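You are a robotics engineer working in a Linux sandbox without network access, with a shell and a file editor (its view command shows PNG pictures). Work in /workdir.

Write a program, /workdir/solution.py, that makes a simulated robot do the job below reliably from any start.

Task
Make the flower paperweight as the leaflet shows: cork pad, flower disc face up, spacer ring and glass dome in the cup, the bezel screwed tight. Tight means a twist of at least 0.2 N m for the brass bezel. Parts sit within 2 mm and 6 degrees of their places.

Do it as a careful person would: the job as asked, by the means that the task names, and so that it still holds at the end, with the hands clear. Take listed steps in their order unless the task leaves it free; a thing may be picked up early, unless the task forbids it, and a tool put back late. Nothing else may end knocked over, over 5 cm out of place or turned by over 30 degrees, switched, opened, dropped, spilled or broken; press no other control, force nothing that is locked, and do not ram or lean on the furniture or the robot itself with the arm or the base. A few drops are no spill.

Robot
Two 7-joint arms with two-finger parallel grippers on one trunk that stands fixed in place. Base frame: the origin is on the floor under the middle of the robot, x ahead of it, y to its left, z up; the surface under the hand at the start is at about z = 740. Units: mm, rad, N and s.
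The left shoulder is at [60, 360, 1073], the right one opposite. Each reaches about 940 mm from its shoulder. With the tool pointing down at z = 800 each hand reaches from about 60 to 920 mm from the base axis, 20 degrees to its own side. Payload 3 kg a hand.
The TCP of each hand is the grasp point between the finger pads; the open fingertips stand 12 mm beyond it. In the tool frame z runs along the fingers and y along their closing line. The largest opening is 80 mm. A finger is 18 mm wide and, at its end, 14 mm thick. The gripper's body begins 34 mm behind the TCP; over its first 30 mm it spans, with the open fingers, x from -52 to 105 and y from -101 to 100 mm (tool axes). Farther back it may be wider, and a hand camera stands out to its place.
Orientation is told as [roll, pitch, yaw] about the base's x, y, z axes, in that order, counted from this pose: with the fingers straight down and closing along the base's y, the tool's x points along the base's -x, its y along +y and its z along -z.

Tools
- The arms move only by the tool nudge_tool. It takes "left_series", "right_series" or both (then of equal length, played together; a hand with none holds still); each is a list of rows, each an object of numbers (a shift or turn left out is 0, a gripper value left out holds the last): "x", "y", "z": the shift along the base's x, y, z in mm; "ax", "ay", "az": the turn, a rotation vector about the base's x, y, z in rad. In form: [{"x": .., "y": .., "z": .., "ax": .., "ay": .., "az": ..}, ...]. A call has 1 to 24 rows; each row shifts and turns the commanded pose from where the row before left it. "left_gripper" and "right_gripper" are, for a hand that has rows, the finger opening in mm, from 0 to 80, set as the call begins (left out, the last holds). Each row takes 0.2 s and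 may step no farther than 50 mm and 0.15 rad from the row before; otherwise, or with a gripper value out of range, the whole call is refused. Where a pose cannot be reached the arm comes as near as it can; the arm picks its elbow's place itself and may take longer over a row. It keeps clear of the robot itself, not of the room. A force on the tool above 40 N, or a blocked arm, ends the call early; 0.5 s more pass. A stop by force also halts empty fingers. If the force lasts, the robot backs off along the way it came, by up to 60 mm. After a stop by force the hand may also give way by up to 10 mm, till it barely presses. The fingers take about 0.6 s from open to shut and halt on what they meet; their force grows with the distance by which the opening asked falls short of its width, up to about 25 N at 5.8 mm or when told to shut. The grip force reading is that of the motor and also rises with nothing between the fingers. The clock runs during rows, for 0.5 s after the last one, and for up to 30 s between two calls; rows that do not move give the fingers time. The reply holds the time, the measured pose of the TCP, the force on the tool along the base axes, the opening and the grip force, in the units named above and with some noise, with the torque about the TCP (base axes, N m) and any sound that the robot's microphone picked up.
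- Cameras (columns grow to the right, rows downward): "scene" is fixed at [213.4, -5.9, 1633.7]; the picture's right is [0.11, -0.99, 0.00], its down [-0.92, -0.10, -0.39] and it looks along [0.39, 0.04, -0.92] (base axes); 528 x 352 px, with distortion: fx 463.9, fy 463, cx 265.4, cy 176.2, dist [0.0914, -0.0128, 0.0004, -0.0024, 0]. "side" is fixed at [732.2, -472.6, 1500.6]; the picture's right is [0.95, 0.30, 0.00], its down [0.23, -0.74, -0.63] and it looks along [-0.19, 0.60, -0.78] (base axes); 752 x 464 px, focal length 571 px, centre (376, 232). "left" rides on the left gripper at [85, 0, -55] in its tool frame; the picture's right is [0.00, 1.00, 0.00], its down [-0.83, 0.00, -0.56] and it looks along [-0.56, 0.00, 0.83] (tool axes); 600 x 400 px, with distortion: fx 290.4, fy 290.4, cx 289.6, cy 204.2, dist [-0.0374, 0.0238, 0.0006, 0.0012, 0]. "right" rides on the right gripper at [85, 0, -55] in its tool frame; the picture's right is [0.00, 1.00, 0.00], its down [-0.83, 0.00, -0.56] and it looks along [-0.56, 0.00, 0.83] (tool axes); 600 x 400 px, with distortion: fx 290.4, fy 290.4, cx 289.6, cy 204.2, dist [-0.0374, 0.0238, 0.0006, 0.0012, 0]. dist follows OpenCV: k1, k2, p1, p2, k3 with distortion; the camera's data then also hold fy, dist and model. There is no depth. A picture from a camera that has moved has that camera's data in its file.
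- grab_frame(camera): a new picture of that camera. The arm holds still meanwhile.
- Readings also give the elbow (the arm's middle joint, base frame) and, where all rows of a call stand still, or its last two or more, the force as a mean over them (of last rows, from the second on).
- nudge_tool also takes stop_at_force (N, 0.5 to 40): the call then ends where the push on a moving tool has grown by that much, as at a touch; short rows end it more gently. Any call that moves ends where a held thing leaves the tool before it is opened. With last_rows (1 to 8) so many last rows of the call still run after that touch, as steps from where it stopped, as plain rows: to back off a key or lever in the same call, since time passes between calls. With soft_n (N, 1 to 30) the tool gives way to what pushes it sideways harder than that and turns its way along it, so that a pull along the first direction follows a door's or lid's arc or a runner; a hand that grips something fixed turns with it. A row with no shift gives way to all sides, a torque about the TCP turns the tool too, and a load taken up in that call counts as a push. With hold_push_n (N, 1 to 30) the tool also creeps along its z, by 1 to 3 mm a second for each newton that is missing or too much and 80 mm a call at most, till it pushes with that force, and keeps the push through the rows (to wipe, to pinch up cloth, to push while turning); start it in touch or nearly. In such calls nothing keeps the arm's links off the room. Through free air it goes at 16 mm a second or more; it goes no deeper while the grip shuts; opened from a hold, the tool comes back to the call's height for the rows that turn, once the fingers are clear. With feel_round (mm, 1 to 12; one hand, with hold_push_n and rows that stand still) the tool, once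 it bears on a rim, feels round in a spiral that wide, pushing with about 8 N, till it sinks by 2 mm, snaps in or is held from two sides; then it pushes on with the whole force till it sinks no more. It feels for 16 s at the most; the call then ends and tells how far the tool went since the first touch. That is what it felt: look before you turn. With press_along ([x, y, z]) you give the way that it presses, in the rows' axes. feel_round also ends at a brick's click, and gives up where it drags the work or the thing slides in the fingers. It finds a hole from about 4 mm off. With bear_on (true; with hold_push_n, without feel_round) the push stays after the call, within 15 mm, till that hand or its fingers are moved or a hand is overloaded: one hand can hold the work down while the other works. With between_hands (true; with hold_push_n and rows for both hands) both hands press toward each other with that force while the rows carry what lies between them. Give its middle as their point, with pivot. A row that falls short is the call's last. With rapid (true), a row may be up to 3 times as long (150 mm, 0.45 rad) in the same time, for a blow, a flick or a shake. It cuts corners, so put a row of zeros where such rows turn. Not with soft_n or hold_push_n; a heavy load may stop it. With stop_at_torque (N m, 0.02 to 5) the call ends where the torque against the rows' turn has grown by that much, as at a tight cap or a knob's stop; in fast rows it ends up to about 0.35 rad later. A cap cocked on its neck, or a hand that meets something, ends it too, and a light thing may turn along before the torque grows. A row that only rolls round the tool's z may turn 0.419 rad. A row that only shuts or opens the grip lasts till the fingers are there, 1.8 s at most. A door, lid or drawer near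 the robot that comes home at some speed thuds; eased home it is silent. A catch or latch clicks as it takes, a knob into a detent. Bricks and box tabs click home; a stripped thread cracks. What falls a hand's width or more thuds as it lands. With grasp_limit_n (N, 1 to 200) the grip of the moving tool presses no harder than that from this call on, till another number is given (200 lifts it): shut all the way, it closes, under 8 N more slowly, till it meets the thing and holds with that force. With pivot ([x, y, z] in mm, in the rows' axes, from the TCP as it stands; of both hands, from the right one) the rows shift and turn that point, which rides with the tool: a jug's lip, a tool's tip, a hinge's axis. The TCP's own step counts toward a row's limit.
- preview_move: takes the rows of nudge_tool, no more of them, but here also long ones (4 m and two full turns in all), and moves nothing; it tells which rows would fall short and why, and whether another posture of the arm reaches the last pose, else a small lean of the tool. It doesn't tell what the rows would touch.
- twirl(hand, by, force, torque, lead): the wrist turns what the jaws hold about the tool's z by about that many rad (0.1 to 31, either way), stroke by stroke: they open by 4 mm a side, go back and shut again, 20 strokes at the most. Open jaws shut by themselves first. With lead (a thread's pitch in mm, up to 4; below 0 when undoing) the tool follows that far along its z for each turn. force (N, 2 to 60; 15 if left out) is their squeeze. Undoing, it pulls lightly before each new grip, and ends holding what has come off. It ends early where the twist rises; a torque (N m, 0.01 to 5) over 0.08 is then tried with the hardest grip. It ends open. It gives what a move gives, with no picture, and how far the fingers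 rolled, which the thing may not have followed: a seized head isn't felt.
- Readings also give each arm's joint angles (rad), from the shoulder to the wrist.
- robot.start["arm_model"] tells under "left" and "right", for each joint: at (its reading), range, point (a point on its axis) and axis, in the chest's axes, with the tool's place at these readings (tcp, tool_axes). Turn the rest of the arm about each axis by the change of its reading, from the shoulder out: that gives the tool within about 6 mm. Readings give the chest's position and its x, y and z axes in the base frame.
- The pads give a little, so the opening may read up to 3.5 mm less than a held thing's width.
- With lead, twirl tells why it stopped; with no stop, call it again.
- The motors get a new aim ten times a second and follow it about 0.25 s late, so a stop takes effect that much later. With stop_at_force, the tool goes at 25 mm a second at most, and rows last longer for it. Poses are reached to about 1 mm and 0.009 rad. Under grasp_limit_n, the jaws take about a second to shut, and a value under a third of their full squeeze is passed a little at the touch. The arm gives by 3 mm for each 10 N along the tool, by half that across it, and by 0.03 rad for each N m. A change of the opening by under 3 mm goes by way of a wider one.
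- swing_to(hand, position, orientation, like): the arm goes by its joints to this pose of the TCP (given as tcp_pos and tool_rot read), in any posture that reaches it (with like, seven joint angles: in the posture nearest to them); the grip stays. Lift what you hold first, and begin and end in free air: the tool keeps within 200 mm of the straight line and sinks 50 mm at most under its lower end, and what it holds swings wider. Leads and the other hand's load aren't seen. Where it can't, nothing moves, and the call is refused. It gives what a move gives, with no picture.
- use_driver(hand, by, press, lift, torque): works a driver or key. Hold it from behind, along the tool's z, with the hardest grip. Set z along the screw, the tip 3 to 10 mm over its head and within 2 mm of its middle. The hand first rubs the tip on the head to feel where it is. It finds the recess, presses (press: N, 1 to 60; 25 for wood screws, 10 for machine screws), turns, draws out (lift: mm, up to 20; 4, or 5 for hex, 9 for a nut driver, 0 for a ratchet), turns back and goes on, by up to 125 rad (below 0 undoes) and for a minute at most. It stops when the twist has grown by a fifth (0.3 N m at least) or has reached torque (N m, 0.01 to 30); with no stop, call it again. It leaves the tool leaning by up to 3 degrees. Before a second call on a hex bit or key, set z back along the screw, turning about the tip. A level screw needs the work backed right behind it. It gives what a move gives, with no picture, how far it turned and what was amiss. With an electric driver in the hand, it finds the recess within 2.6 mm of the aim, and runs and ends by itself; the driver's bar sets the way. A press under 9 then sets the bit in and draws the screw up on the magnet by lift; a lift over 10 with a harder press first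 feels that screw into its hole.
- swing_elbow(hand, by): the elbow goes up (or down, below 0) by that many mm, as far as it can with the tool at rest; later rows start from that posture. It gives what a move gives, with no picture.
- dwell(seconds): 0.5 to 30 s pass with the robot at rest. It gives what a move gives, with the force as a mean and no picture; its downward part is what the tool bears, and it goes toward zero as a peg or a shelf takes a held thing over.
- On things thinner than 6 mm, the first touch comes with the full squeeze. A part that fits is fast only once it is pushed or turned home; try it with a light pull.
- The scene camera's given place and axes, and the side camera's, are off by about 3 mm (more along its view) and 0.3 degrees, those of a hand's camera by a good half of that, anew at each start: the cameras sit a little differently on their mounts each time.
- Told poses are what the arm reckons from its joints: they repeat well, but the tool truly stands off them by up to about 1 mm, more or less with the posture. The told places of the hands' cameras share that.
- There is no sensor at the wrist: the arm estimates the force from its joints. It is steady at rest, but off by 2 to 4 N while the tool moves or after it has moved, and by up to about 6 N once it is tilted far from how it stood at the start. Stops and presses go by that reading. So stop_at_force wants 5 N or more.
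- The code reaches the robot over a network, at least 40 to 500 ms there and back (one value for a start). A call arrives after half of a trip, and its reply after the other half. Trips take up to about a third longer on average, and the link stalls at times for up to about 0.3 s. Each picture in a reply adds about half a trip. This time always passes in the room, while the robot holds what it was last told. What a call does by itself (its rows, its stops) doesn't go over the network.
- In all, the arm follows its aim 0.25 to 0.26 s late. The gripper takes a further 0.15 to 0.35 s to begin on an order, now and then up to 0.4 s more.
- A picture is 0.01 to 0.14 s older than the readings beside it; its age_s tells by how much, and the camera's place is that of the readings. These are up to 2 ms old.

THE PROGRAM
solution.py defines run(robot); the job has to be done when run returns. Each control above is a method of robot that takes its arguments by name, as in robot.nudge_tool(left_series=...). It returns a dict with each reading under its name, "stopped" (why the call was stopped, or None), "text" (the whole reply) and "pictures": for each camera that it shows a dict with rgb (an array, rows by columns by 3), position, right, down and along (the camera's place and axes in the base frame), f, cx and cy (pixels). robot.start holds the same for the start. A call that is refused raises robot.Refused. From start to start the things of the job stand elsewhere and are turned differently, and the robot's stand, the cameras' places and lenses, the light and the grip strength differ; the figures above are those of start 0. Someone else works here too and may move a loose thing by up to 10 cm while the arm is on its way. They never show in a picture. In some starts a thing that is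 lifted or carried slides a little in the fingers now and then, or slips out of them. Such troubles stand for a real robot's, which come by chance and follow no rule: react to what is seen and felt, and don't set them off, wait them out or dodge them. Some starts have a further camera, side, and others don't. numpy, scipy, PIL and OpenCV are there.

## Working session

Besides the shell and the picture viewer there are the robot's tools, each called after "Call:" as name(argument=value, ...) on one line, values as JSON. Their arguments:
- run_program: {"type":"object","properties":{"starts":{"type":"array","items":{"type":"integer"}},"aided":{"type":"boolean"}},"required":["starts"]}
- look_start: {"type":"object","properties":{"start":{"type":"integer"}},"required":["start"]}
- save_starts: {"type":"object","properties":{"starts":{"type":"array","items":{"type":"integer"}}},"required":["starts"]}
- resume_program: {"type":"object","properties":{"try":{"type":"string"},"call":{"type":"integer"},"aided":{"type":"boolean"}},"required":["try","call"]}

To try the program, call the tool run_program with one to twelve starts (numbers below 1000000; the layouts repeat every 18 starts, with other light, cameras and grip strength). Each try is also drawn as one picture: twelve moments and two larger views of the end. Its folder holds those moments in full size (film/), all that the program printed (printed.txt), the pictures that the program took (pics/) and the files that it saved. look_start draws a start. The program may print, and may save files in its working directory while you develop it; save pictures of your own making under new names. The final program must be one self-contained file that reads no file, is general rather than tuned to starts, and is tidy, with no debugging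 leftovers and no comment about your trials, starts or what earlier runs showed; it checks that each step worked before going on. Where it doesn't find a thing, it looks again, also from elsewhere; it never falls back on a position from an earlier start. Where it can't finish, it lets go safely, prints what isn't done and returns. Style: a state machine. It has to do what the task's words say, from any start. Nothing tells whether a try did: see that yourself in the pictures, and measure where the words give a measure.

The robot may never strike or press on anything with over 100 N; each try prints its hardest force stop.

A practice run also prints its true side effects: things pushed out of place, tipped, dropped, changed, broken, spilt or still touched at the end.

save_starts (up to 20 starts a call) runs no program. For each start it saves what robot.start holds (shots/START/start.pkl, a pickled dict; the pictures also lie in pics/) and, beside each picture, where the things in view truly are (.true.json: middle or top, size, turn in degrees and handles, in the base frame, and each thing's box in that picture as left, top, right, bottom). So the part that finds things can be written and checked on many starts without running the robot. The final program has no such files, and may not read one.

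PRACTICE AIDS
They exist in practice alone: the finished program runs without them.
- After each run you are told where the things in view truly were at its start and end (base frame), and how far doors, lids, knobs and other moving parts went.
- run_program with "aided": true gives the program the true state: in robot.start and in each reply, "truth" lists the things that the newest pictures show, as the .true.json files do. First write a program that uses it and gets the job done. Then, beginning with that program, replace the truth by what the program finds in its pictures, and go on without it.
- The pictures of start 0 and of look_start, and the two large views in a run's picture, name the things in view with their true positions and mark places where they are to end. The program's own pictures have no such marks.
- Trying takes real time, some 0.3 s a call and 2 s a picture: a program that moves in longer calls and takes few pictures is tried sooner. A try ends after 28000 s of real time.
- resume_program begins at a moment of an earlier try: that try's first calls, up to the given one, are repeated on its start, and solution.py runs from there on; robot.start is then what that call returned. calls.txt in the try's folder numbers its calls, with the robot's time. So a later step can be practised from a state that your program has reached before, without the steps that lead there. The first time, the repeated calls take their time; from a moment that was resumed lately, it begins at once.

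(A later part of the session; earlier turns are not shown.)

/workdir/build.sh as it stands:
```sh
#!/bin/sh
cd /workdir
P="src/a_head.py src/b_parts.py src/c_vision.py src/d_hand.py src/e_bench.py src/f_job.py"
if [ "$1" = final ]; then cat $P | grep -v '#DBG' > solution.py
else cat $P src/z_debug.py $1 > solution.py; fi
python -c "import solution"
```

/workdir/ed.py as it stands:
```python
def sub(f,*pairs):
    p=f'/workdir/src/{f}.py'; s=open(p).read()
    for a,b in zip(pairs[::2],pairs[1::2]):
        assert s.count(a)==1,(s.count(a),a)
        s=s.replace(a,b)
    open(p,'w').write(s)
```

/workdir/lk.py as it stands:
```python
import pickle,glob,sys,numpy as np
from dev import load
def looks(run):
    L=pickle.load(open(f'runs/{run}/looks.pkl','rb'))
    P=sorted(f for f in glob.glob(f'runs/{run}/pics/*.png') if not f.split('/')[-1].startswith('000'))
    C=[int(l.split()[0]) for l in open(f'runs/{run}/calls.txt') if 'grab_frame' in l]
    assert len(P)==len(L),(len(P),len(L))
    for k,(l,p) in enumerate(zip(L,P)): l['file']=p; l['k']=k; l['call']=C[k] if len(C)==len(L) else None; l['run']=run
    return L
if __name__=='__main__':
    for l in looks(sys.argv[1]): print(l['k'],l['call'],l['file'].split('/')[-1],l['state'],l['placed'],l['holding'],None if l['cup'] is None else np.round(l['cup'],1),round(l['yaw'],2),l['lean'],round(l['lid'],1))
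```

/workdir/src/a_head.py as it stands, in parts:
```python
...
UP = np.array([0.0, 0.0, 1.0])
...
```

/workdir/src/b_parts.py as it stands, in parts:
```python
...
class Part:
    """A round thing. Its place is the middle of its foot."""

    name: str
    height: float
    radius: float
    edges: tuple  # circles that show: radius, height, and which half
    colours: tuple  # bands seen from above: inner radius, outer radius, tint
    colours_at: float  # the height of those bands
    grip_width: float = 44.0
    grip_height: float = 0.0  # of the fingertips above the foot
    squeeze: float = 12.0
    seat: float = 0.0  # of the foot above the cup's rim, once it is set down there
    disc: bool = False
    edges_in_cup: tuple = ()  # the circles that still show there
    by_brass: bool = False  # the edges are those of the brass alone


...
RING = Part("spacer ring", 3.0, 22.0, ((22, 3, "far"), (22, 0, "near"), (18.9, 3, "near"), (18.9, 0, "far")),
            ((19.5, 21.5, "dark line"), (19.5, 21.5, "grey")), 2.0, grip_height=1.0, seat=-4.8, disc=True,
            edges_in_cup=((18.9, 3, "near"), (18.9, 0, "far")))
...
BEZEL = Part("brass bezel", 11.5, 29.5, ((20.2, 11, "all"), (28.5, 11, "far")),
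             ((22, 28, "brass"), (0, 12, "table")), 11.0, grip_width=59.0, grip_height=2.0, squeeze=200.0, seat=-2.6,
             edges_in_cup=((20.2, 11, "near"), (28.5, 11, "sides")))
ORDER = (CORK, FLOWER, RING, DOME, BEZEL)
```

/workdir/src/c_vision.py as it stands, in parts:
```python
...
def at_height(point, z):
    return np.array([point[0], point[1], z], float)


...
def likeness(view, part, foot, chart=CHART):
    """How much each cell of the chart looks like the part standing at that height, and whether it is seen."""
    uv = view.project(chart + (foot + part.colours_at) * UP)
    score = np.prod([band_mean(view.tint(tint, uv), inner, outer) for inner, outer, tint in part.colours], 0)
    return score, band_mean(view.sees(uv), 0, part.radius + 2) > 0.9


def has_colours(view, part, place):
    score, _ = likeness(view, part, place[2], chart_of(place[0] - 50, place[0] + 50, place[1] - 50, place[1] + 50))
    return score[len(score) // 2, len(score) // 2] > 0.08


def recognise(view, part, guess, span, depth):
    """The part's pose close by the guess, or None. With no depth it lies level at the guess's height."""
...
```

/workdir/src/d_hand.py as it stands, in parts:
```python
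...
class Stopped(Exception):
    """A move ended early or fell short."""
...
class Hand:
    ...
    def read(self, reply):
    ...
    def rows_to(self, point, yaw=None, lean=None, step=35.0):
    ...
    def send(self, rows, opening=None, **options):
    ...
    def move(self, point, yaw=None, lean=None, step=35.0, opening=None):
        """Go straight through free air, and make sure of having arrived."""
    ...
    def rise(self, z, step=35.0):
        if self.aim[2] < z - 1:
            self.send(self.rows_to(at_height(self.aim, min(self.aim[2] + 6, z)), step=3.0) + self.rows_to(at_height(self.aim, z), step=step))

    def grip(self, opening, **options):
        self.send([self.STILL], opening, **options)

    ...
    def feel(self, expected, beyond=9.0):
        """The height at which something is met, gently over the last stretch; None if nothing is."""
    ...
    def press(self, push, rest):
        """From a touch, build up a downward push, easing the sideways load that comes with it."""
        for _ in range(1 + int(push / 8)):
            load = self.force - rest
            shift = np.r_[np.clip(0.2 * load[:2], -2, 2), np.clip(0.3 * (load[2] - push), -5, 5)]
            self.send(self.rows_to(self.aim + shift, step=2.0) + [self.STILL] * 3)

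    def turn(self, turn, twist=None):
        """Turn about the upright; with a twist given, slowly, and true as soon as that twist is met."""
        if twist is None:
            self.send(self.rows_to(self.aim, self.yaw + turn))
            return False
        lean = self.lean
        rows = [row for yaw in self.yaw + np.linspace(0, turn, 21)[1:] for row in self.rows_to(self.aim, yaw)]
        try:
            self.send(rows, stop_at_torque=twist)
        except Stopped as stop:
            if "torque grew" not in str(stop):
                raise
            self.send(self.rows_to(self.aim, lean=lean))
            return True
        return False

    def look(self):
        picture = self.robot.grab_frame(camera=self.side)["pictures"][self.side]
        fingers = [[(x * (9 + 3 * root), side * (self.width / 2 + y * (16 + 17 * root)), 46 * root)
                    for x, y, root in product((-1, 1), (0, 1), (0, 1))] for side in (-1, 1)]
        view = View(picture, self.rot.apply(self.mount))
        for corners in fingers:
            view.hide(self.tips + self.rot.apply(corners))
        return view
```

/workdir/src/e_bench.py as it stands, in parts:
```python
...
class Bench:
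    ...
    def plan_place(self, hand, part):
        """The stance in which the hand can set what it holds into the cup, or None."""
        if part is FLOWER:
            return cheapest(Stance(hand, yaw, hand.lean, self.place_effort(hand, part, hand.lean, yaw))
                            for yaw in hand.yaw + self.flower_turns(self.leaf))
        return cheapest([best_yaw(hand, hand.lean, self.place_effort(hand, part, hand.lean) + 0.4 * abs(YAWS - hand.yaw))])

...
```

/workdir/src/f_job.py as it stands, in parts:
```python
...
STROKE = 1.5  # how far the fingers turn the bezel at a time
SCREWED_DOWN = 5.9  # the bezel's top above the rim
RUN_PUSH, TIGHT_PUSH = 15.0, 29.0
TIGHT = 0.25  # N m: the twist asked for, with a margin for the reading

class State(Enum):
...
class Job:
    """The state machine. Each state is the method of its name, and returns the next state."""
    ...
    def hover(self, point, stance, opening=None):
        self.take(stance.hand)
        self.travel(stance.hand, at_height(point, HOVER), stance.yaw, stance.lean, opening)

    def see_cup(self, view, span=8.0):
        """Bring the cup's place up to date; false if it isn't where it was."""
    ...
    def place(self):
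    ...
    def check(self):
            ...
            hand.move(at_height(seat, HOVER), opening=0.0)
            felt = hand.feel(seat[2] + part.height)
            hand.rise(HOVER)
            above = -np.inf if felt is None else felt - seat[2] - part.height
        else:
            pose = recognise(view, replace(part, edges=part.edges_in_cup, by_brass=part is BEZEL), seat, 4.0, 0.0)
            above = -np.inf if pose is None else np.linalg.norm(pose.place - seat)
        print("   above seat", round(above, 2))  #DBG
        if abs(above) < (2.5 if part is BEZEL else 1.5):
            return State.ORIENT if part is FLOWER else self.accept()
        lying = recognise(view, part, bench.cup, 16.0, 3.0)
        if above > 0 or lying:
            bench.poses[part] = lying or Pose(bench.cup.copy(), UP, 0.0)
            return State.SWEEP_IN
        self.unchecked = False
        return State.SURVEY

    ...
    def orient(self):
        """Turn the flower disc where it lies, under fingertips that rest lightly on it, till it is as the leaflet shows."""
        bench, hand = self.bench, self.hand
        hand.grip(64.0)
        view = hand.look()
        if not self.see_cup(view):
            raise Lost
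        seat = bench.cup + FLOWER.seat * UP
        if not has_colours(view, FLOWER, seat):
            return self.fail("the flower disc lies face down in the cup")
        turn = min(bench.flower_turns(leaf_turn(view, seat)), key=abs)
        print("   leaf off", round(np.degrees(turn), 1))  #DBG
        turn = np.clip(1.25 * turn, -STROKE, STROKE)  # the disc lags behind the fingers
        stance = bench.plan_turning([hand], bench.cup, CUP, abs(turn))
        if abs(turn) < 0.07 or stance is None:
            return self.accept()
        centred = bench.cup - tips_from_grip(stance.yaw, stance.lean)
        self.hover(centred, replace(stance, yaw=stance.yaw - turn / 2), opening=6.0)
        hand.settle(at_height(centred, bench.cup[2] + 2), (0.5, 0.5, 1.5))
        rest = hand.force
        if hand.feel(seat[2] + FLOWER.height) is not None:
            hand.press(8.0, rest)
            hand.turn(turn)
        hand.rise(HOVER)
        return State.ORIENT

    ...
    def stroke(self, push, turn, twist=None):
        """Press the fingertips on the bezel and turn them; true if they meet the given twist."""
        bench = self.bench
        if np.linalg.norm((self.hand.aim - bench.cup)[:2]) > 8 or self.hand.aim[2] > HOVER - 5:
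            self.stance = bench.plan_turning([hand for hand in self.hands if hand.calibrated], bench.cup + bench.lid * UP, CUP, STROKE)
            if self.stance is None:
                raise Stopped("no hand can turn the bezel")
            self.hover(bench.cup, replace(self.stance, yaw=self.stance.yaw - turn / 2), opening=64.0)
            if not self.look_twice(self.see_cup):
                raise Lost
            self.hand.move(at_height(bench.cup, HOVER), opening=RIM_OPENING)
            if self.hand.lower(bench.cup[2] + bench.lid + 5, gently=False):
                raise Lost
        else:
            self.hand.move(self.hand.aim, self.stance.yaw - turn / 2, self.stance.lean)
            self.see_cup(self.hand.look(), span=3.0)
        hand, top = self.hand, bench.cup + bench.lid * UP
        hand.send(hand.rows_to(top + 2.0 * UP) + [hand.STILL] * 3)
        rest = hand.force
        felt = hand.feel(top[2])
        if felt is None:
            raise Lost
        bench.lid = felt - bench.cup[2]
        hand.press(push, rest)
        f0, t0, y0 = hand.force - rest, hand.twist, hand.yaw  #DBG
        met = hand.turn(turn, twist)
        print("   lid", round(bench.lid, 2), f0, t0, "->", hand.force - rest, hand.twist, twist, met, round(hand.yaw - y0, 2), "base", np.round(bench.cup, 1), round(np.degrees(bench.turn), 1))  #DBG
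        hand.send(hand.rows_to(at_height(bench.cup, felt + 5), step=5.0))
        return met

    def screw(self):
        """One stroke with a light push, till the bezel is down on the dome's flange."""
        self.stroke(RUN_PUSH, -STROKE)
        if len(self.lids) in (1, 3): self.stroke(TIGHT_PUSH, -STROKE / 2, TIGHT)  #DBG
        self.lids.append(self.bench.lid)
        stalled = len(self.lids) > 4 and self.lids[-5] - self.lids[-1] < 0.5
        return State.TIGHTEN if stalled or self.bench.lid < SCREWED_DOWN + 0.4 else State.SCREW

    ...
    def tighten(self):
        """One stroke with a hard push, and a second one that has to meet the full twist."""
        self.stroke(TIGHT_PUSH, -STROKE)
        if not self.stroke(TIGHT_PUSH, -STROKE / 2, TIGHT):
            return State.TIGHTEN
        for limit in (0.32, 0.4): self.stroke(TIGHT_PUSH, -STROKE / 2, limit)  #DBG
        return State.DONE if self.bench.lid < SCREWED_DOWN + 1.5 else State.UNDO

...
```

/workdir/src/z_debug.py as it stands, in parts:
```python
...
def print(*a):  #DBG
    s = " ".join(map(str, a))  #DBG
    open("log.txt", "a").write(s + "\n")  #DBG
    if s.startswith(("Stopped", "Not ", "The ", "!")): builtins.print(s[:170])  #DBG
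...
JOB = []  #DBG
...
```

```bash
cd /workdir; for s in 51 42 44; do echo == $s; grep -E "lid|Stopped in TI" runs/022_start$s/log.txt | cut -c1-100 | sed 's/base.*//' | tail -n +9| cut -c1-90; done; echo; echo tests; for s in 36 37 39 40 42 44 46 47 49 50 51; do echo $s $(grep -E "lid.*(True|False)" runs/022_start$s/log.txt | grep -v None | sed -E 's/ *lid ([0-9.]+) .* ([0-9.]+) (True|False) .*/\1:\2\3/; s/True/T/; s/False/-/'); done
```

```text
== 51
   lid 6.68 [-4.  -2.1 13.5] 0.07 -> [-0.4  1.4 10.3] 0.12 None False -1.5 
   lid 6.38 [-1.7 -1.2 11.7] 0.09 -> [ 4.2 -3.8  7.5] 0.25 None False -1.5 
   lid 5.98 [-3.9 -2.6 14.3] 0.08 -> [ 2.8 -0.6 11.5] 0.28 None False -1.5 
Stopped in TIGHTEN: stopped in row 10 (right hand): the force on the tool passed its limit
   lid 5.78 [-4.5 -2.6 13.3] 0.07 -> [-0.4 -2.8 11.7] 0.18 None False -1.5 
Stopped in TIGHTEN: stopped in row 4 (right hand): the force on the tool passed its limit 
   lid 5.98 [-3.6 -0.4 13. ] 0.14 -> [ 2.6 -3.7 11.7] 0.28 None False -1.5 
Stopped in TIGHTEN: stopped in row 3 (right hand): the force on the tool passed its limit 
   lid 5.98 [-2.6  0.3 11.6] 0.12 -> [-0.8 -0.4 11.6] 0.13 None False -1.5 
Stopped in TIGHTEN: stopped in row 3 (right hand): the force on the tool passed its limit 
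   lid 6.08 [-1.3 -1.3 11.3] 0.09 -> [ 4.4 -4.4 11.3] 0.11 None False -1.5 
Stopped in TIGHTEN: stopped in row 5 (right hand): the force on the tool passed its limit 
   lid 5.98 [-3.9 -1.2 12.5] 0.02 -> [ 5.1 -5.6 11.2] 0.21 None False -1.5 
Stopped in TIGHTEN: stopped in row 8 (right hand): the force on the tool passed its limit 
   lid 6.18 [-3.7 -0.6 12.9] 0.04 -> [ 3.6 -4.8 11.5] 0.3 None False -1.5 
== 42
   lid 6.59 [-2.4  1.8 12. ] -0.07 -> [-4.1  0.5 11.7] -0.12 None False -1.5 
   lid 6.09 [-3.5  1.3 12.3] 0.0 -> [-3.4 -1.9 10.2] -0.12 None False -1.5 
Stopped in TIGHTEN: stopped in row 7 (left hand): the force on the tool passed its limit a
   lid 5.99 [-3.4  3.6 11.4] 0.05 -> [-3.4 -2.6 11. ] 0.03 None False -1.5 
Stopped in TIGHTEN: stopped in row 7 (left hand): the force on the tool passed its limit a
   lid 5.99 [-1.4  1.7 10.4] -0.03 -> [-1.6 -3.6 12.8] -0.01 None False -1.5 
   lid 5.89 [-3.6  1.5 25.5] 0.12 -> [-1.6 -4.  24.1] 0.17 None False -1.5 
   lid 5.79 [-4.   0.9 25.2] -0.13 -> [-3.1 -0.3  2.7] -0.01 0.25 True -0.01 
   lid 5.99 [-0.3  0.4 24.2] -0.11 -> [-0.9 -0.1  1.7] -0.04 0.32 True -0.08 
   lid 5.89 [-0.9  1.4 25. ] -0.06 -> [-0.5  1.9  3.9] -0.12 0.4 True -0.06 
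== 44
   lid 7.18 [-1.1 -0.9 10. ] 0.04 -> [-3.  -0.6  9. ] -0.15 None False -1.5 
   lid 6.88 [-2.   0.6 10.5] 0.09 -> [-2.2 -1.5  9.7] 0.13 None False -1.5 
   lid 6.78 [-4.3  2.  11.2] -0.11 -> [-0.4 -0.5 10.9] -0.11 None False -1.5 
   lid 6.58 [-5.7  2.3 13. ] 0.06 -> [-2.6 -3.2  9.9] -0.13 None False -1.5 
   lid 6.78 [-4.7  0.9 11.3] 0.06 -> [-2.8 -1.5 12.3] 0.25 None False -1.5 
Stopped in TIGHTEN: stopped in row 5 (left hand): the force on the tool passed its limit a
   lid 6.48 [-3.1  0.3 11.5] -0.03 -> [-0.1 -2.6  9.7] -0.04 None False -1.5 
   lid 6.68 [-2.7  2.1 25.3] -0.12 -> [ 1.4 -3.9 25.8] 0.14 None False -1.5 
   lid 6.88 [-4.4  2.4 26.1] -0.05 -> [-3.  -0.3  0.8] 0.12 0.25 True -0.0 
   lid 6.48 [-4.2 -1.1 25.5] -0.12 -> [-0.1 -0.1  3.8] 0.01 0.32 True -0.01 
   lid 6.78 [-3.2  1.  27.1] -0.09 -> [-0.9  0.2 -0.3] -0.03 0.4 True -0.08 

tests
36 8.3:0.25- 7.6:0.25- 6.0:0.25T 5.7:0.32T 5.9:0.4T
37 8.53:0.25- 7.73:0.25- 6.13:0.25T 6.33:0.32T 6.23:0.4T
39 8.16:0.25- 7.56:0.25- 6.06:0.25T 6.06:0.32T 6.06:0.4T
40 8.27:0.25- 7.47:0.25- 6.17:0.25T 6.27:0.32T 6.06:0.4T
42 8.09:0.25- 7.39:0.25- 5.79:0.25T 5.99:0.32T 5.89:0.4T
44 8.88:0.25- 8.08:0.25- 6.88:0.25T 6.48:0.32T 6.78:0.4T
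46 8.61:0.25- 7.61:0.25T 6.21:0.25T 6.11:0.32T 6.11:0.4T
47 8.45:0.25- 7.85:0.25- 6.35:0.25T 6.25:0.32T 6.35:0.4T
49 8.3:0.25- 7.4:0.25- 6.0:0.25- 6.0:0.25T 5.9:0.32T 5.9:0.4-
50 8.63:0.25- 7.83:0.25- 6.23:0.25T 6.13:0.32T 6.43:0.4-
51 8.28:0.25- 7.38:0.25-
```

```bash
cd /workdir && sed -n '/PICK cork/,$p' runs/022_start52/log.txt | cut -c1-110 | grep -v "   look" | head -48; python lk.py 022_start52 | sed -n '9,20p'
```

```text
PICK cork pad right
   see cork pad 0.97 [761.8 229.8 752. ] 3.8
   stance -0.09 0.0 0.1 634
   felt [761.1 228.7 740.1] [-0.3  2.2  1.3]
   settle 3 [-0.03  0.51  0.2 ] [ 0.002 -0.002 -0.002]
   grip 43.2
PLACE cork pad left
Stopped in PLACE: stopped in row 6 (left hand): the held thing left the tool; the commanded pose is now the me
RECOVER cork pad left
CHECK cork pad left
   see cup 1.0 [752.   67.4 775.1] 0.0
   above seat -inf
   see cork pad 0.97 [750.6  67.5 773.9] 4.1
SWEEP_IN cork pad left
   settle 0 [-0.49  0.41 -0.06] [ 0.003  0.007 -0.001]
   settle 0 [-0.29  0.12  0.04] [-0.002  0.    -0.004]
CHECK cork pad left
   see cup 1.0 [752.   67.4 775. ] 0.0
   felt [751.27  67.28 763.2 ] [ 1.2 -0.5  1.9]
   above seat -4.98
   see cork pad 0.99 [750.6  67.6 773.9] 4.1
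SWEEP_IN cork pad left
   settle 1 [-0.64 -0.66  0.02] [ 0.     0.002 -0.001]
   settle 1 [0.08 0.17 0.22] [-0.004  0.001 -0.005]
CHECK cork pad left
   see cup 1.0 [751.9  67.5 775.2] 0.0
   felt [750.6   67.18 763.1 ] [-0.1  1.6  1.8]
   above seat -5.26
   see cork pad 0.97 [750.6  67.8 774. ] 4.1
SWEEP_IN cork pad left
   settle 1 [-0.92  0.09  0.14] [ 0.003 -0.001  0.   ]
   settle 1 [-0.6  -0.15 -0.06] [-0.002  0.    -0.003]
CHECK cork pad left
   see cup 0.99 [752.1  67.3 775.1] 0.0
   felt [750.2   66.88 763.3 ] [ 0.  -0.4  3.6]
   above seat -4.99
   see cork pad 0.97 [750.8  67.6 773.9] 4.1
SWEEP_IN cork pad left
   settle 2 [-0.25 -0.31  0.21] [ 0.004 -0.001 -0.003]
   settle 2 [-0.4   0.11 -0.19] [ 0.002 -0.002 -0.009]
CHECK cork pad left
   see cup 0.99 [751.3  67.7 775.1] 0.0
   felt [748.61  67.02 763.5 ] [-0.3  1.7  3.1]
   above seat -4.83
   see cork pad 0.96 [750.   68.  773.9] 4.0
SWEEP_IN cork pad left
   settle 2 [-0.53 -0.1  -0.13] [-0.002  0.    -0.007]
   settle 4 [-0.18  0.03  0.27] [-0.004  0.001 -0.007]
8 29 038_left.png PICK 0 False [751.   66.7 775.4] -0.13 0.0 0.0
9 44 057_left.png CHECK 0 False [751.   66.7 775.4] -0.09 -0.0050000000000001155 0.0
10 65 084_left.png CHECK 0 False [752.   67.4 775.1] -0.09 0.0 0.0
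11 87 111_left.png CHECK 0 False [752.   67.4 775. ] -0.13 0.0 0.0
12 109 137_left.png CHECK 0 False [751.9  67.5 775.2] -0.17 0.0 0.0
13 133 165_left.png CHECK 0 False [752.1  67.3 775.1] -0.22 0.0 0.0
14 159 195_left.png CHECK 0 False [751.3  67.7 775.1] -0.22 0.0 0.0
```

```bash
cd /workdir && python lk.py 022_start51 | grep -m2 TIGHTEN; grep mount runs/022_start51/log.txt; cat > exp/h.py <<'E'

import builtins
P = builtins.print
np.set_printoptions(precision=2, suppress=True, linewidth=200, legacy="1.25")
def resumed(robot, side, mounts, cup, turn, placed, leaflet=800.0):
    robot.start.setdefault("arm_model", {s: {"point": [[60, y, 0]]} for s, y in (("left", 360), ("right", -360))})
    j = Job(robot); JOB.append(j); b = j.bench; j.hand = j.hands[side]
    for h, m in zip(j.hands, mounts):
        if m is not None: h.mount = np.array(m, float); h.calibrated = True; h.rim = cup[2]
    b.cup = np.array(cup, float); b.turn = np.radians(turn); b.placed = list(ORDER[:placed]); b.leaflet = (np.array([1.0, 0, 0]), leaflet)
    return j, b, j.hand
E
```

```text
36 255 299_right.png TIGHTEN 5 False [ 667.7 -176.6  775.2] 1.06 0.0 6.0
38 276 322_right.png TIGHTEN 5 False [ 668.  -176.4  775.2] 1.06 0.0 5.8
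   mount [ 5.0000e-02  1.8500e+00 -1.5800e+00  6.6653e+02 -1.7750e+02]
   mount [-2.7000e-01 -1.6000e-01 -1.7000e-01  6.6547e+02 -1.7650e+02]
```

```bash
cd /workdir && grep -B6 mount runs/022_start51/log.txt | grep look; cat exp/h.py > exp/t2.py; cat >> exp/t2.py <<'E'
def run(robot):
    j, b, h = resumed(robot, 1, (None, (0.05, 1.85, -1.58)), (667.7, -176.6, 775.2), -67, 5); b.lid = 6.0
    def go(push, rate, turn, start=1.06):
        h.rise(b.cup[2] + 11); h.move(at_height(b.cup, b.cup[2] + 11), start, 0.0); j.see_cup(h.look(), 3.0)
        top = b.cup + b.lid * UP
        h.send(h.rows_to(top + 2 * UP) + [h.STILL] * 3); rest = h.force
        felt = h.feel(top[2]); h.press(push, rest); f = h.force - rest; y0 = h.yaw; p0 = h.point
        n = int(turn / rate); rows = [r for k in range(1, n + 1) for r in h.rows_to(h.aim, y0 - rate * k)]
        try: h.send(rows); s = "ok"
        except Stopped as e: s = str(e)[:40]
        P(push, rate, "rest", rest, f, "->", h.force - rest, h.twist, s, round(y0 - h.yaw, 2), h.point - p0)
    for push, rate, turn in ((29, .125, 1.5), (29, .04, .9), (29, .06, 1.4), (24, .125, 1.5), (24, .06, 1.4), (29, .04, .9), (29, .06, 1.4), (29, .125, 1.5), (24, .125, 1.5), (24, .06, 1.4), (29, .02, .45), (29, .04, .9)): go(push, rate, turn)
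E
./build.sh exp/t2.py
```

```text
   look 4 right
   look 5 right
   look 6 left
   look 7 left
```

Call:
resume_program(try="022_start51", call=255)

```text
start 51: the program ran to its end; ended at 740 s after 119 calls; force stops 2, the hardest at 40 N; side effects: pw bezel is still touched; picture: runs/023_start51/film.png
truly, at the start (base frame, mm): marble base middle [676.0, -198.0, 757.0], turned -67.0 degrees; cork pad middle [650.0, 190.0, 754.0], turned -98.0 degrees; flower disc middle [575.0, 200.0, 753.0], turned -98.0 degrees; spacer ring middle [724.0, 179.0, 753.0], turned -98.0 degrees; glass dome middle [691.0, -64.0, 755.0], turned -122.0 degrees; brass bezel middle [567.0, 80.0, 746.0], turned 137.0 degrees; letter n block middle [610.0, -385.0, 752.0], turned -92.0 degrees; letter t block middle [680.0, -320.0, 752.0], turned -93.0 degrees; letter h block middle [685.0, -385.0, 752.0], turned -86.0 degrees; disc rest middle [650.0, 190.0, 746.0], turned -98.0 degrees; fern block middle [756.0, -355.0, 752.0], turned -88.0 degrees; type chase middle [700.0, -530.0, 747.0], turned -90.0 degrees; leaflet middle [894.0, 10.0, 873.0], turned -90.0 degrees
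truly, at the end (base frame, mm): marble base middle [679.0, -195.0, 757.0], turned -71.0 degrees; cork pad middle [671.0, -171.0, 765.0], turned -141.0 degrees; flower disc middle [672.0, -172.0, 769.0], turned -70.0 degrees; spacer ring middle [671.0, -172.0, 772.0], turned -132.0 degrees; glass dome middle [671.0, -173.0, 788.0], turned -126.0 degrees; brass bezel middle [671.0, -172.0, 775.0], turned 136.0 degrees; letter t block middle [680.0, -320.0, 752.0], turned -93.0 degrees; fern block middle [756.0, -355.0, 752.0], turned -88.0 degrees; letter h block middle [685.0, -385.0, 752.0], turned -86.0 degrees; letter n block middle [610.0, -385.0, 752.0], turned -92.0 degrees; leaflet middle [894.0, 10.0, 873.0], turned -90.0 degrees; type chase middle [700.0, -530.0, 747.0], turned -90.0 degrees; disc rest middle [650.0, 190.0, 746.0], turned -98.0 degrees; leaflet middle [897.0, -530.0, 873.0], turned -90.0 degrees
29 0.125 rest [1.  1.1 0.3] [-2.4 -0.5 26.4] -> [ 0.5 -1.5  5.5] 0.1 stopped in row 6 (right hand): the force 0.55 [ 1.87 -1.34  0.1 ]
29 0.04 rest [0.7 1.5 1.9] [-1.6 -1.  26.2] -> [-2.2 -5.9 26.4] 0.37 ok 0.88 [ 0.06 -1.86 -0.1 ]
29 0.06 rest [1.8 1.5 1.4] [-1.7 -1.3 24.7] -> [ 1.6 -5.7 25. ] 0.31 ok 1.38 [ 1.5 -2.1  0.1]
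24 0.125 rest [0.3 1.5 1.4] [-3.4 -1.1 22.6] -> [ 3.6 -3.8 19. ] 0.24 ok 1.5 [ 2.17 -1.66  0.  ]
24 0.06 rest [0.8 1.2 0.2] [-3.6 -1.8 23.1] -> [ 2.9 -1.  21.4] 0.24 ok 1.38 [ 2.26 -1.45  0.  ]
29 0.04 rest [1.6 1.6 0.9] [-3.4 -0.7 26.3] -> [-4.5 -5.3 26.5] 0.27 ok 0.88 [ 0.62 -2.72  0.  ]
29 0.06 rest [2.5 2.5 2. ] [-3.3 -1.1 25.7] -> [ 1.4 -5.  21.8] 0.24 ok 1.38 [ 1.87 -1.48  0.2 ]
29 0.125 rest [2.3 0.  1.4] [-3.2 -1.3 26.8] -> [-0.6  2.2  1.6] 0.08 stopped in row 4 (right hand): the force 0.28 [-0.36 -1.96  0.1 ]
24 0.125 rest [0.3 2.1 1.8] [-2.9 -1.1 21.4] -> [ 2.1 -5.5 22.4] 0.29 ok 1.5 [ 2.04 -1.94  0.2 ]
24 0.06 rest [0.7 1.1 1. ] [-2.1 -0.3 21.1] -> [ 4.1 -1.4 18.3] 0.35 ok 1.38 [ 2.56 -1.78 -0.2 ]
29 0.02 rest [1.5 0.7 1.5] [-3.1 -1.8 25.7] -> [-4.4 -5.4 26.6] 0.56 ok 0.44 [ 0.12 -2.21  0.1 ]
29 0.04 rest [ 1.6 -0.2  1.9] [-4.  -2.3 26. ] -> [-3.3 -4.3 27.5] 0.5 ok 0.88 [ 0.85 -1.21  0.2 ]
```

```bash
cd /workdir && python - <<'E'
from ed import sub
s=open('src/d_hand.py').read()
a=s.index('    def turn('); b=s.index('    def look(')
s=s[:a]+'''    def turn(self, turn, step, twist=None):
        """Turn about the upright by steps; with a twist given, true as soon as that is met."""
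        yaws = self.yaw + np.linspace(0, turn, int(np.ceil(abs(turn) / step)) + 1)[1:]
        try:
            self.send([row for yaw in yaws for row in self.rows_to(self.aim, yaw)], **({"stop_at_torque": twist} if twist else {}))
        except Stopped as stop:
            if "torque grew" not in str(stop):
                raise
            return True
        return False

'''+s[b:]
open('src/d_hand.py','w').write(s)
sub('c_vision',
'''    score, _ = likeness(view, part, place[2], chart_of''','''    part = replace(part, colours=tuple(band for band in part.colours if band[0] < part.radius))
    score, _ = likeness(view, part, place[2], chart_of''')
sub('f_job',
'RUN_PUSH, TIGHT_PUSH = 15.0, 29.0','RUN_PUSH, TIGHT_PUSH = 15.0, 28.0',
'TIGHT = 0.25 ','TIGHT = 0.28 ',
'''        met = hand.turn(turn, twist)
''','''        met = hand.turn(turn, 0.125 if push < TIGHT_PUSH else 0.04, twist)
''',
'''            hand.turn(turn)
''','''            hand.turn(turn, 0.06)
''',
'''        if len(self.lids) in (1, 3): self.stroke(TIGHT_PUSH, -STROKE / 2, TIGHT)  #DBG
''','',
'''        for limit in (0.32, 0.4): self.stroke(TIGHT_PUSH, -STROKE / 2, limit)  #DBG
''','',
'''        if abs(above) < (2.5 if part is BEZEL else 1.5):
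''','''        if abs(above) < part.leeway:
''',
'''        lying = recognise(view, part, bench.cup, 16.0, 3.0)
        if above > 0 or lying:
''','''        lying = recognise(view, part, bench.cup, 16.0, 3.0) if above > 0 or part.edges_in_cup else None
        if lying and not has_colours(view, part, lying.place):
            lying = None
        if above > 0 or lying:
''')
sub('b_parts',
'''    disc: bool = False
''','''    leeway: float = 1.2  # how far off that seat it may read
    disc: bool = False
''',
'seat=-4.8, disc=True,','seat=-4.8, leeway=1.6, disc=True,',
'seat=-2.6,\n','seat=-2.6, leeway=2.5,\n')
E
grep -h "above seat" runs/0{19,22}_start*/log.txt | awk '{print $3}' | tr '\n' ' '
cat > exp/drop.py <<'E'

import os
def run(robot):
    j = Job(robot); JOB.append(j); b = j.bench
    rng = np.random.default_rng(int(abs(robot.start["left_tcp_pos"][0] * 10 + robot.start["right_tcp_pos"][1] * 1000 + robot.start["pictures"]["scene"]["position"][0] * 100000)) + SEED)
    done = set(); place = j.place
    def hook():
        part, h = j.part, j.hand
        if part in done or part.name.split()[-1] not in WHICH: return place()
        done.add(part)
        st = b.plan_place(h, part)
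        if st is None: return place()
        d = np.linalg.norm((h.aim - b.cup)[:2]); u = at_height(h.aim - b.cup, 0) / d
        r = rng.uniform(*RANGE) if RANGE[0] >= 0 else d - rng.uniform(10, 45)
        p = b.cup + min(r, d) * u
        j.hover(p, st)
        print("! drop", part.name, "at", round(float(r)), "from the cup")
        h.grip(h.width + 8)
        raise Stopped("dropped")
    j.place = hook
    if STOP_EARLY: j.screw = lambda: State.DONE
    j.run()
    print("! time", robot.dwell(seconds=0.5)["t"])
E
cp exp/drop.py exp/d1.py; echo 'SEED=1; WHICH=("pad","disc","ring","dome","bezel"); RANGE=(0,70); STOP_EARLY=True' >> exp/d1.py; ./build.sh exp/d1.py
```

```text
-0.2 0.17 0.78 0.11 0.71 -0.17 0.39 0.49 -0.1 0.31 -0.37 0.31 0.49 -1.02 0.25 0.12 0.14 0.01 0.02 0.81 -0.28 0.54 0.32 -0.19 0.48 -0.62 -0.14 0.56 -0.49 0.64 -0.34 0.16 0.26 -0.15 0.22 0.16 0.16 0.72 -0.27 0.55 -0.69 0.36 0.13 0.08 0.99 -0.17 5.7 0.37 0.42 0.29 0.45 -0.19 -0.06 0.44 -0.39 0.37 -0.36 -0.12 0.31 -0.04 0.21 -0.26 0.06 0.58 0.19 0.25 -0.47 0.57 0.54 0.22 0.62 -0.38 0.02 1.0 -0.09 0.43 0.03 0.52 0.22 -0.48 0.65 -0.03 0.02 0.15 -0.14 0.66 -0.18 6.16 0.22 0.75 0.24 0.13 -0.37 0.46 0.48 0.14 0.6 -0.15 0.37 -inf -inf -inf 0.97 -0.16 0.54 -0.01 0.74 0.75 0.01 0.74 0.1 0.11 0.92 0.43 0.16 -0.27 -0.14 0.19 -0.14 0.21 -inf -4.98 -5.26 -4.99 -4.83 -4.82 
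```

```bash
cd /workdir && ls && cat build.sh && wc -l src/*.py && cat src/a_head.py src/b_parts.py
```

```text
R.pkl
build.sh
core.py
crop.py
data.py
dev.py
draw.py
ed.py
exp
exp.py
lib.py
lk.py
m.py
mont.py
pics
pre.py
runs
shots
solution.py
src
src_018
start0
summ.py
summ.txt
t1.py
t10.py
t11.py
t2.py
t3.py
t4.py
t5.py
t6.py
t7.py
t8.py
t9.py
v1.py
#!/bin/sh
cd /workdir
P="src/a_head.py src/b_parts.py src/c_vision.py src/d_hand.py src/e_bench.py src/f_job.py"
if [ "$1" = final ]; then cat $P | grep -v '#DBG' > solution.py
else cat $P src/z_debug.py $1 > solution.py; fi
python -c "import solution"
   23 src/a_head.py
   43 src/b_parts.py
  125 src/c_vis0.py
  347 src/c_vision.py
  178 src/d_hand.py
  201 src/e_bench.py
  493 src/f_job.py
   20 src/z_debug.py
 1430 total
"""Assemble the flower paperweight: cork pad, flower disc, spacer ring, glass dome, bezel.

Parts are found with the hand cameras and gripped with the very ends of the fingers, so that
they can be set into the cup's mouth. The bezel is turned by fingertips that press on its top:
the push pins the loose base to the table, and the fingers slip before anything is strained.
Units are mm, rad and N; places are in the robot's base frame.
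"""
from collections import Counter
from copy import copy
from dataclasses import dataclass, replace
from enum import Enum, auto
from itertools import product

import cv2
import numpy as np
from scipy.spatial.transform import Rotation as Rot

UP = np.array([0.0, 0.0, 1.0])
TIP = 12.0  # the fingertips stand this far beyond the TCP
FINGER = 9.0  # half a finger's width
FINGER_THICK = 14.0
TABLE = 740.0  # roughly; the fingers feel for it

# ---------------------------------------------------------------- the kit

REST_TOP, MARBLE_TOP, RIM_TOP = 12.0, 20.0, 35.0  # heights above the table
MARBLE = (-36.0, 84.0, 30.0)  # the base's two ends and half its width, from the cup's axis
LEAF = np.radians(-131.4)  # the leaflet's view from above: the leaf's way, from the name plate's


@dataclass(frozen=True)
class Part:
    """A round thing. Its place is the middle of its foot."""

    name: str
    height: float
    radius: float
    edges: tuple  # circles that show: radius, height, and which half
    colours: tuple  # bands seen from above: inner radius, outer radius, tint
    colours_at: float  # the height of those bands
    grip_width: float = 44.0
    grip_height: float = 0.0  # of the fingertips above the foot
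    squeeze: float = 12.0
    seat: float = 0.0  # of the foot above the cup's rim, once it is set down there
    leeway: float = 1.2  # how far off that seat it may read
    disc: bool = False
    edges_in_cup: tuple = ()  # the circles that still show there
    by_brass: bool = False  # the edges are those of the brass alone


CUP = Part("cup", 0.0, 26.0, ((22.55, 0, "all"), (25.85, 0, "far")), ((22, 26, "brass"), (31, 48, "marble")), 0.0)
CORK = Part("cork pad", 5.0, 22.0, ((21.8, 4.5, "far"), (21.8, 0.5, "near")),
            ((0, 12, "cork"), (12, 19, "cork"), (26, 32, "table")), 4.0, grip_height=1.8, seat=-11.8, disc=True)
FLOWER = Part("flower disc", 2.0, 22.0, ((22, 2.2, "far"), (22, -0.2, "near")),
              ((0, 8, "purple"), (16, 20, "white")), 2.0, grip_height=0.5, seat=-6.8, disc=True)
RING = Part("spacer ring", 3.0, 22.0, ((22, 3, "far"), (22, 0, "near"), (18.9, 3, "near"), (18.9, 0, "far")),
            ((19.5, 21.5, "dark line"), (19.5, 21.5, "grey")), 2.0, grip_height=1.0, seat=-4.8, leeway=1.6, disc=True,
            edges_in_cup=((18.9, 3, "near"), (18.9, 0, "far")))
DOME = Part("glass dome", 30.0, 22.0, ((22, 0, "near"), (22, 4, "near"), (19, 4, "near")),
            ((19, 22.5, "bright line"), (0, 14, "glass"), (27, 33, "table")), 3.0,
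            grip_width=38.0, grip_height=6.0, squeeze=200.0, seat=-1.8)
BEZEL = Part("brass bezel", 11.5, 29.5, ((20.2, 11, "all"), (28.5, 11, "far")),
             ((22, 28, "brass"), (0, 12, "table")), 11.0, grip_width=59.0, grip_height=2.0, squeeze=200.0, seat=-2.6, leeway=2.5,
             edges_in_cup=((20.2, 11, "near"), (28.5, 11, "sides")))
ORDER = (CORK, FLOWER, RING, DOME, BEZEL)
```

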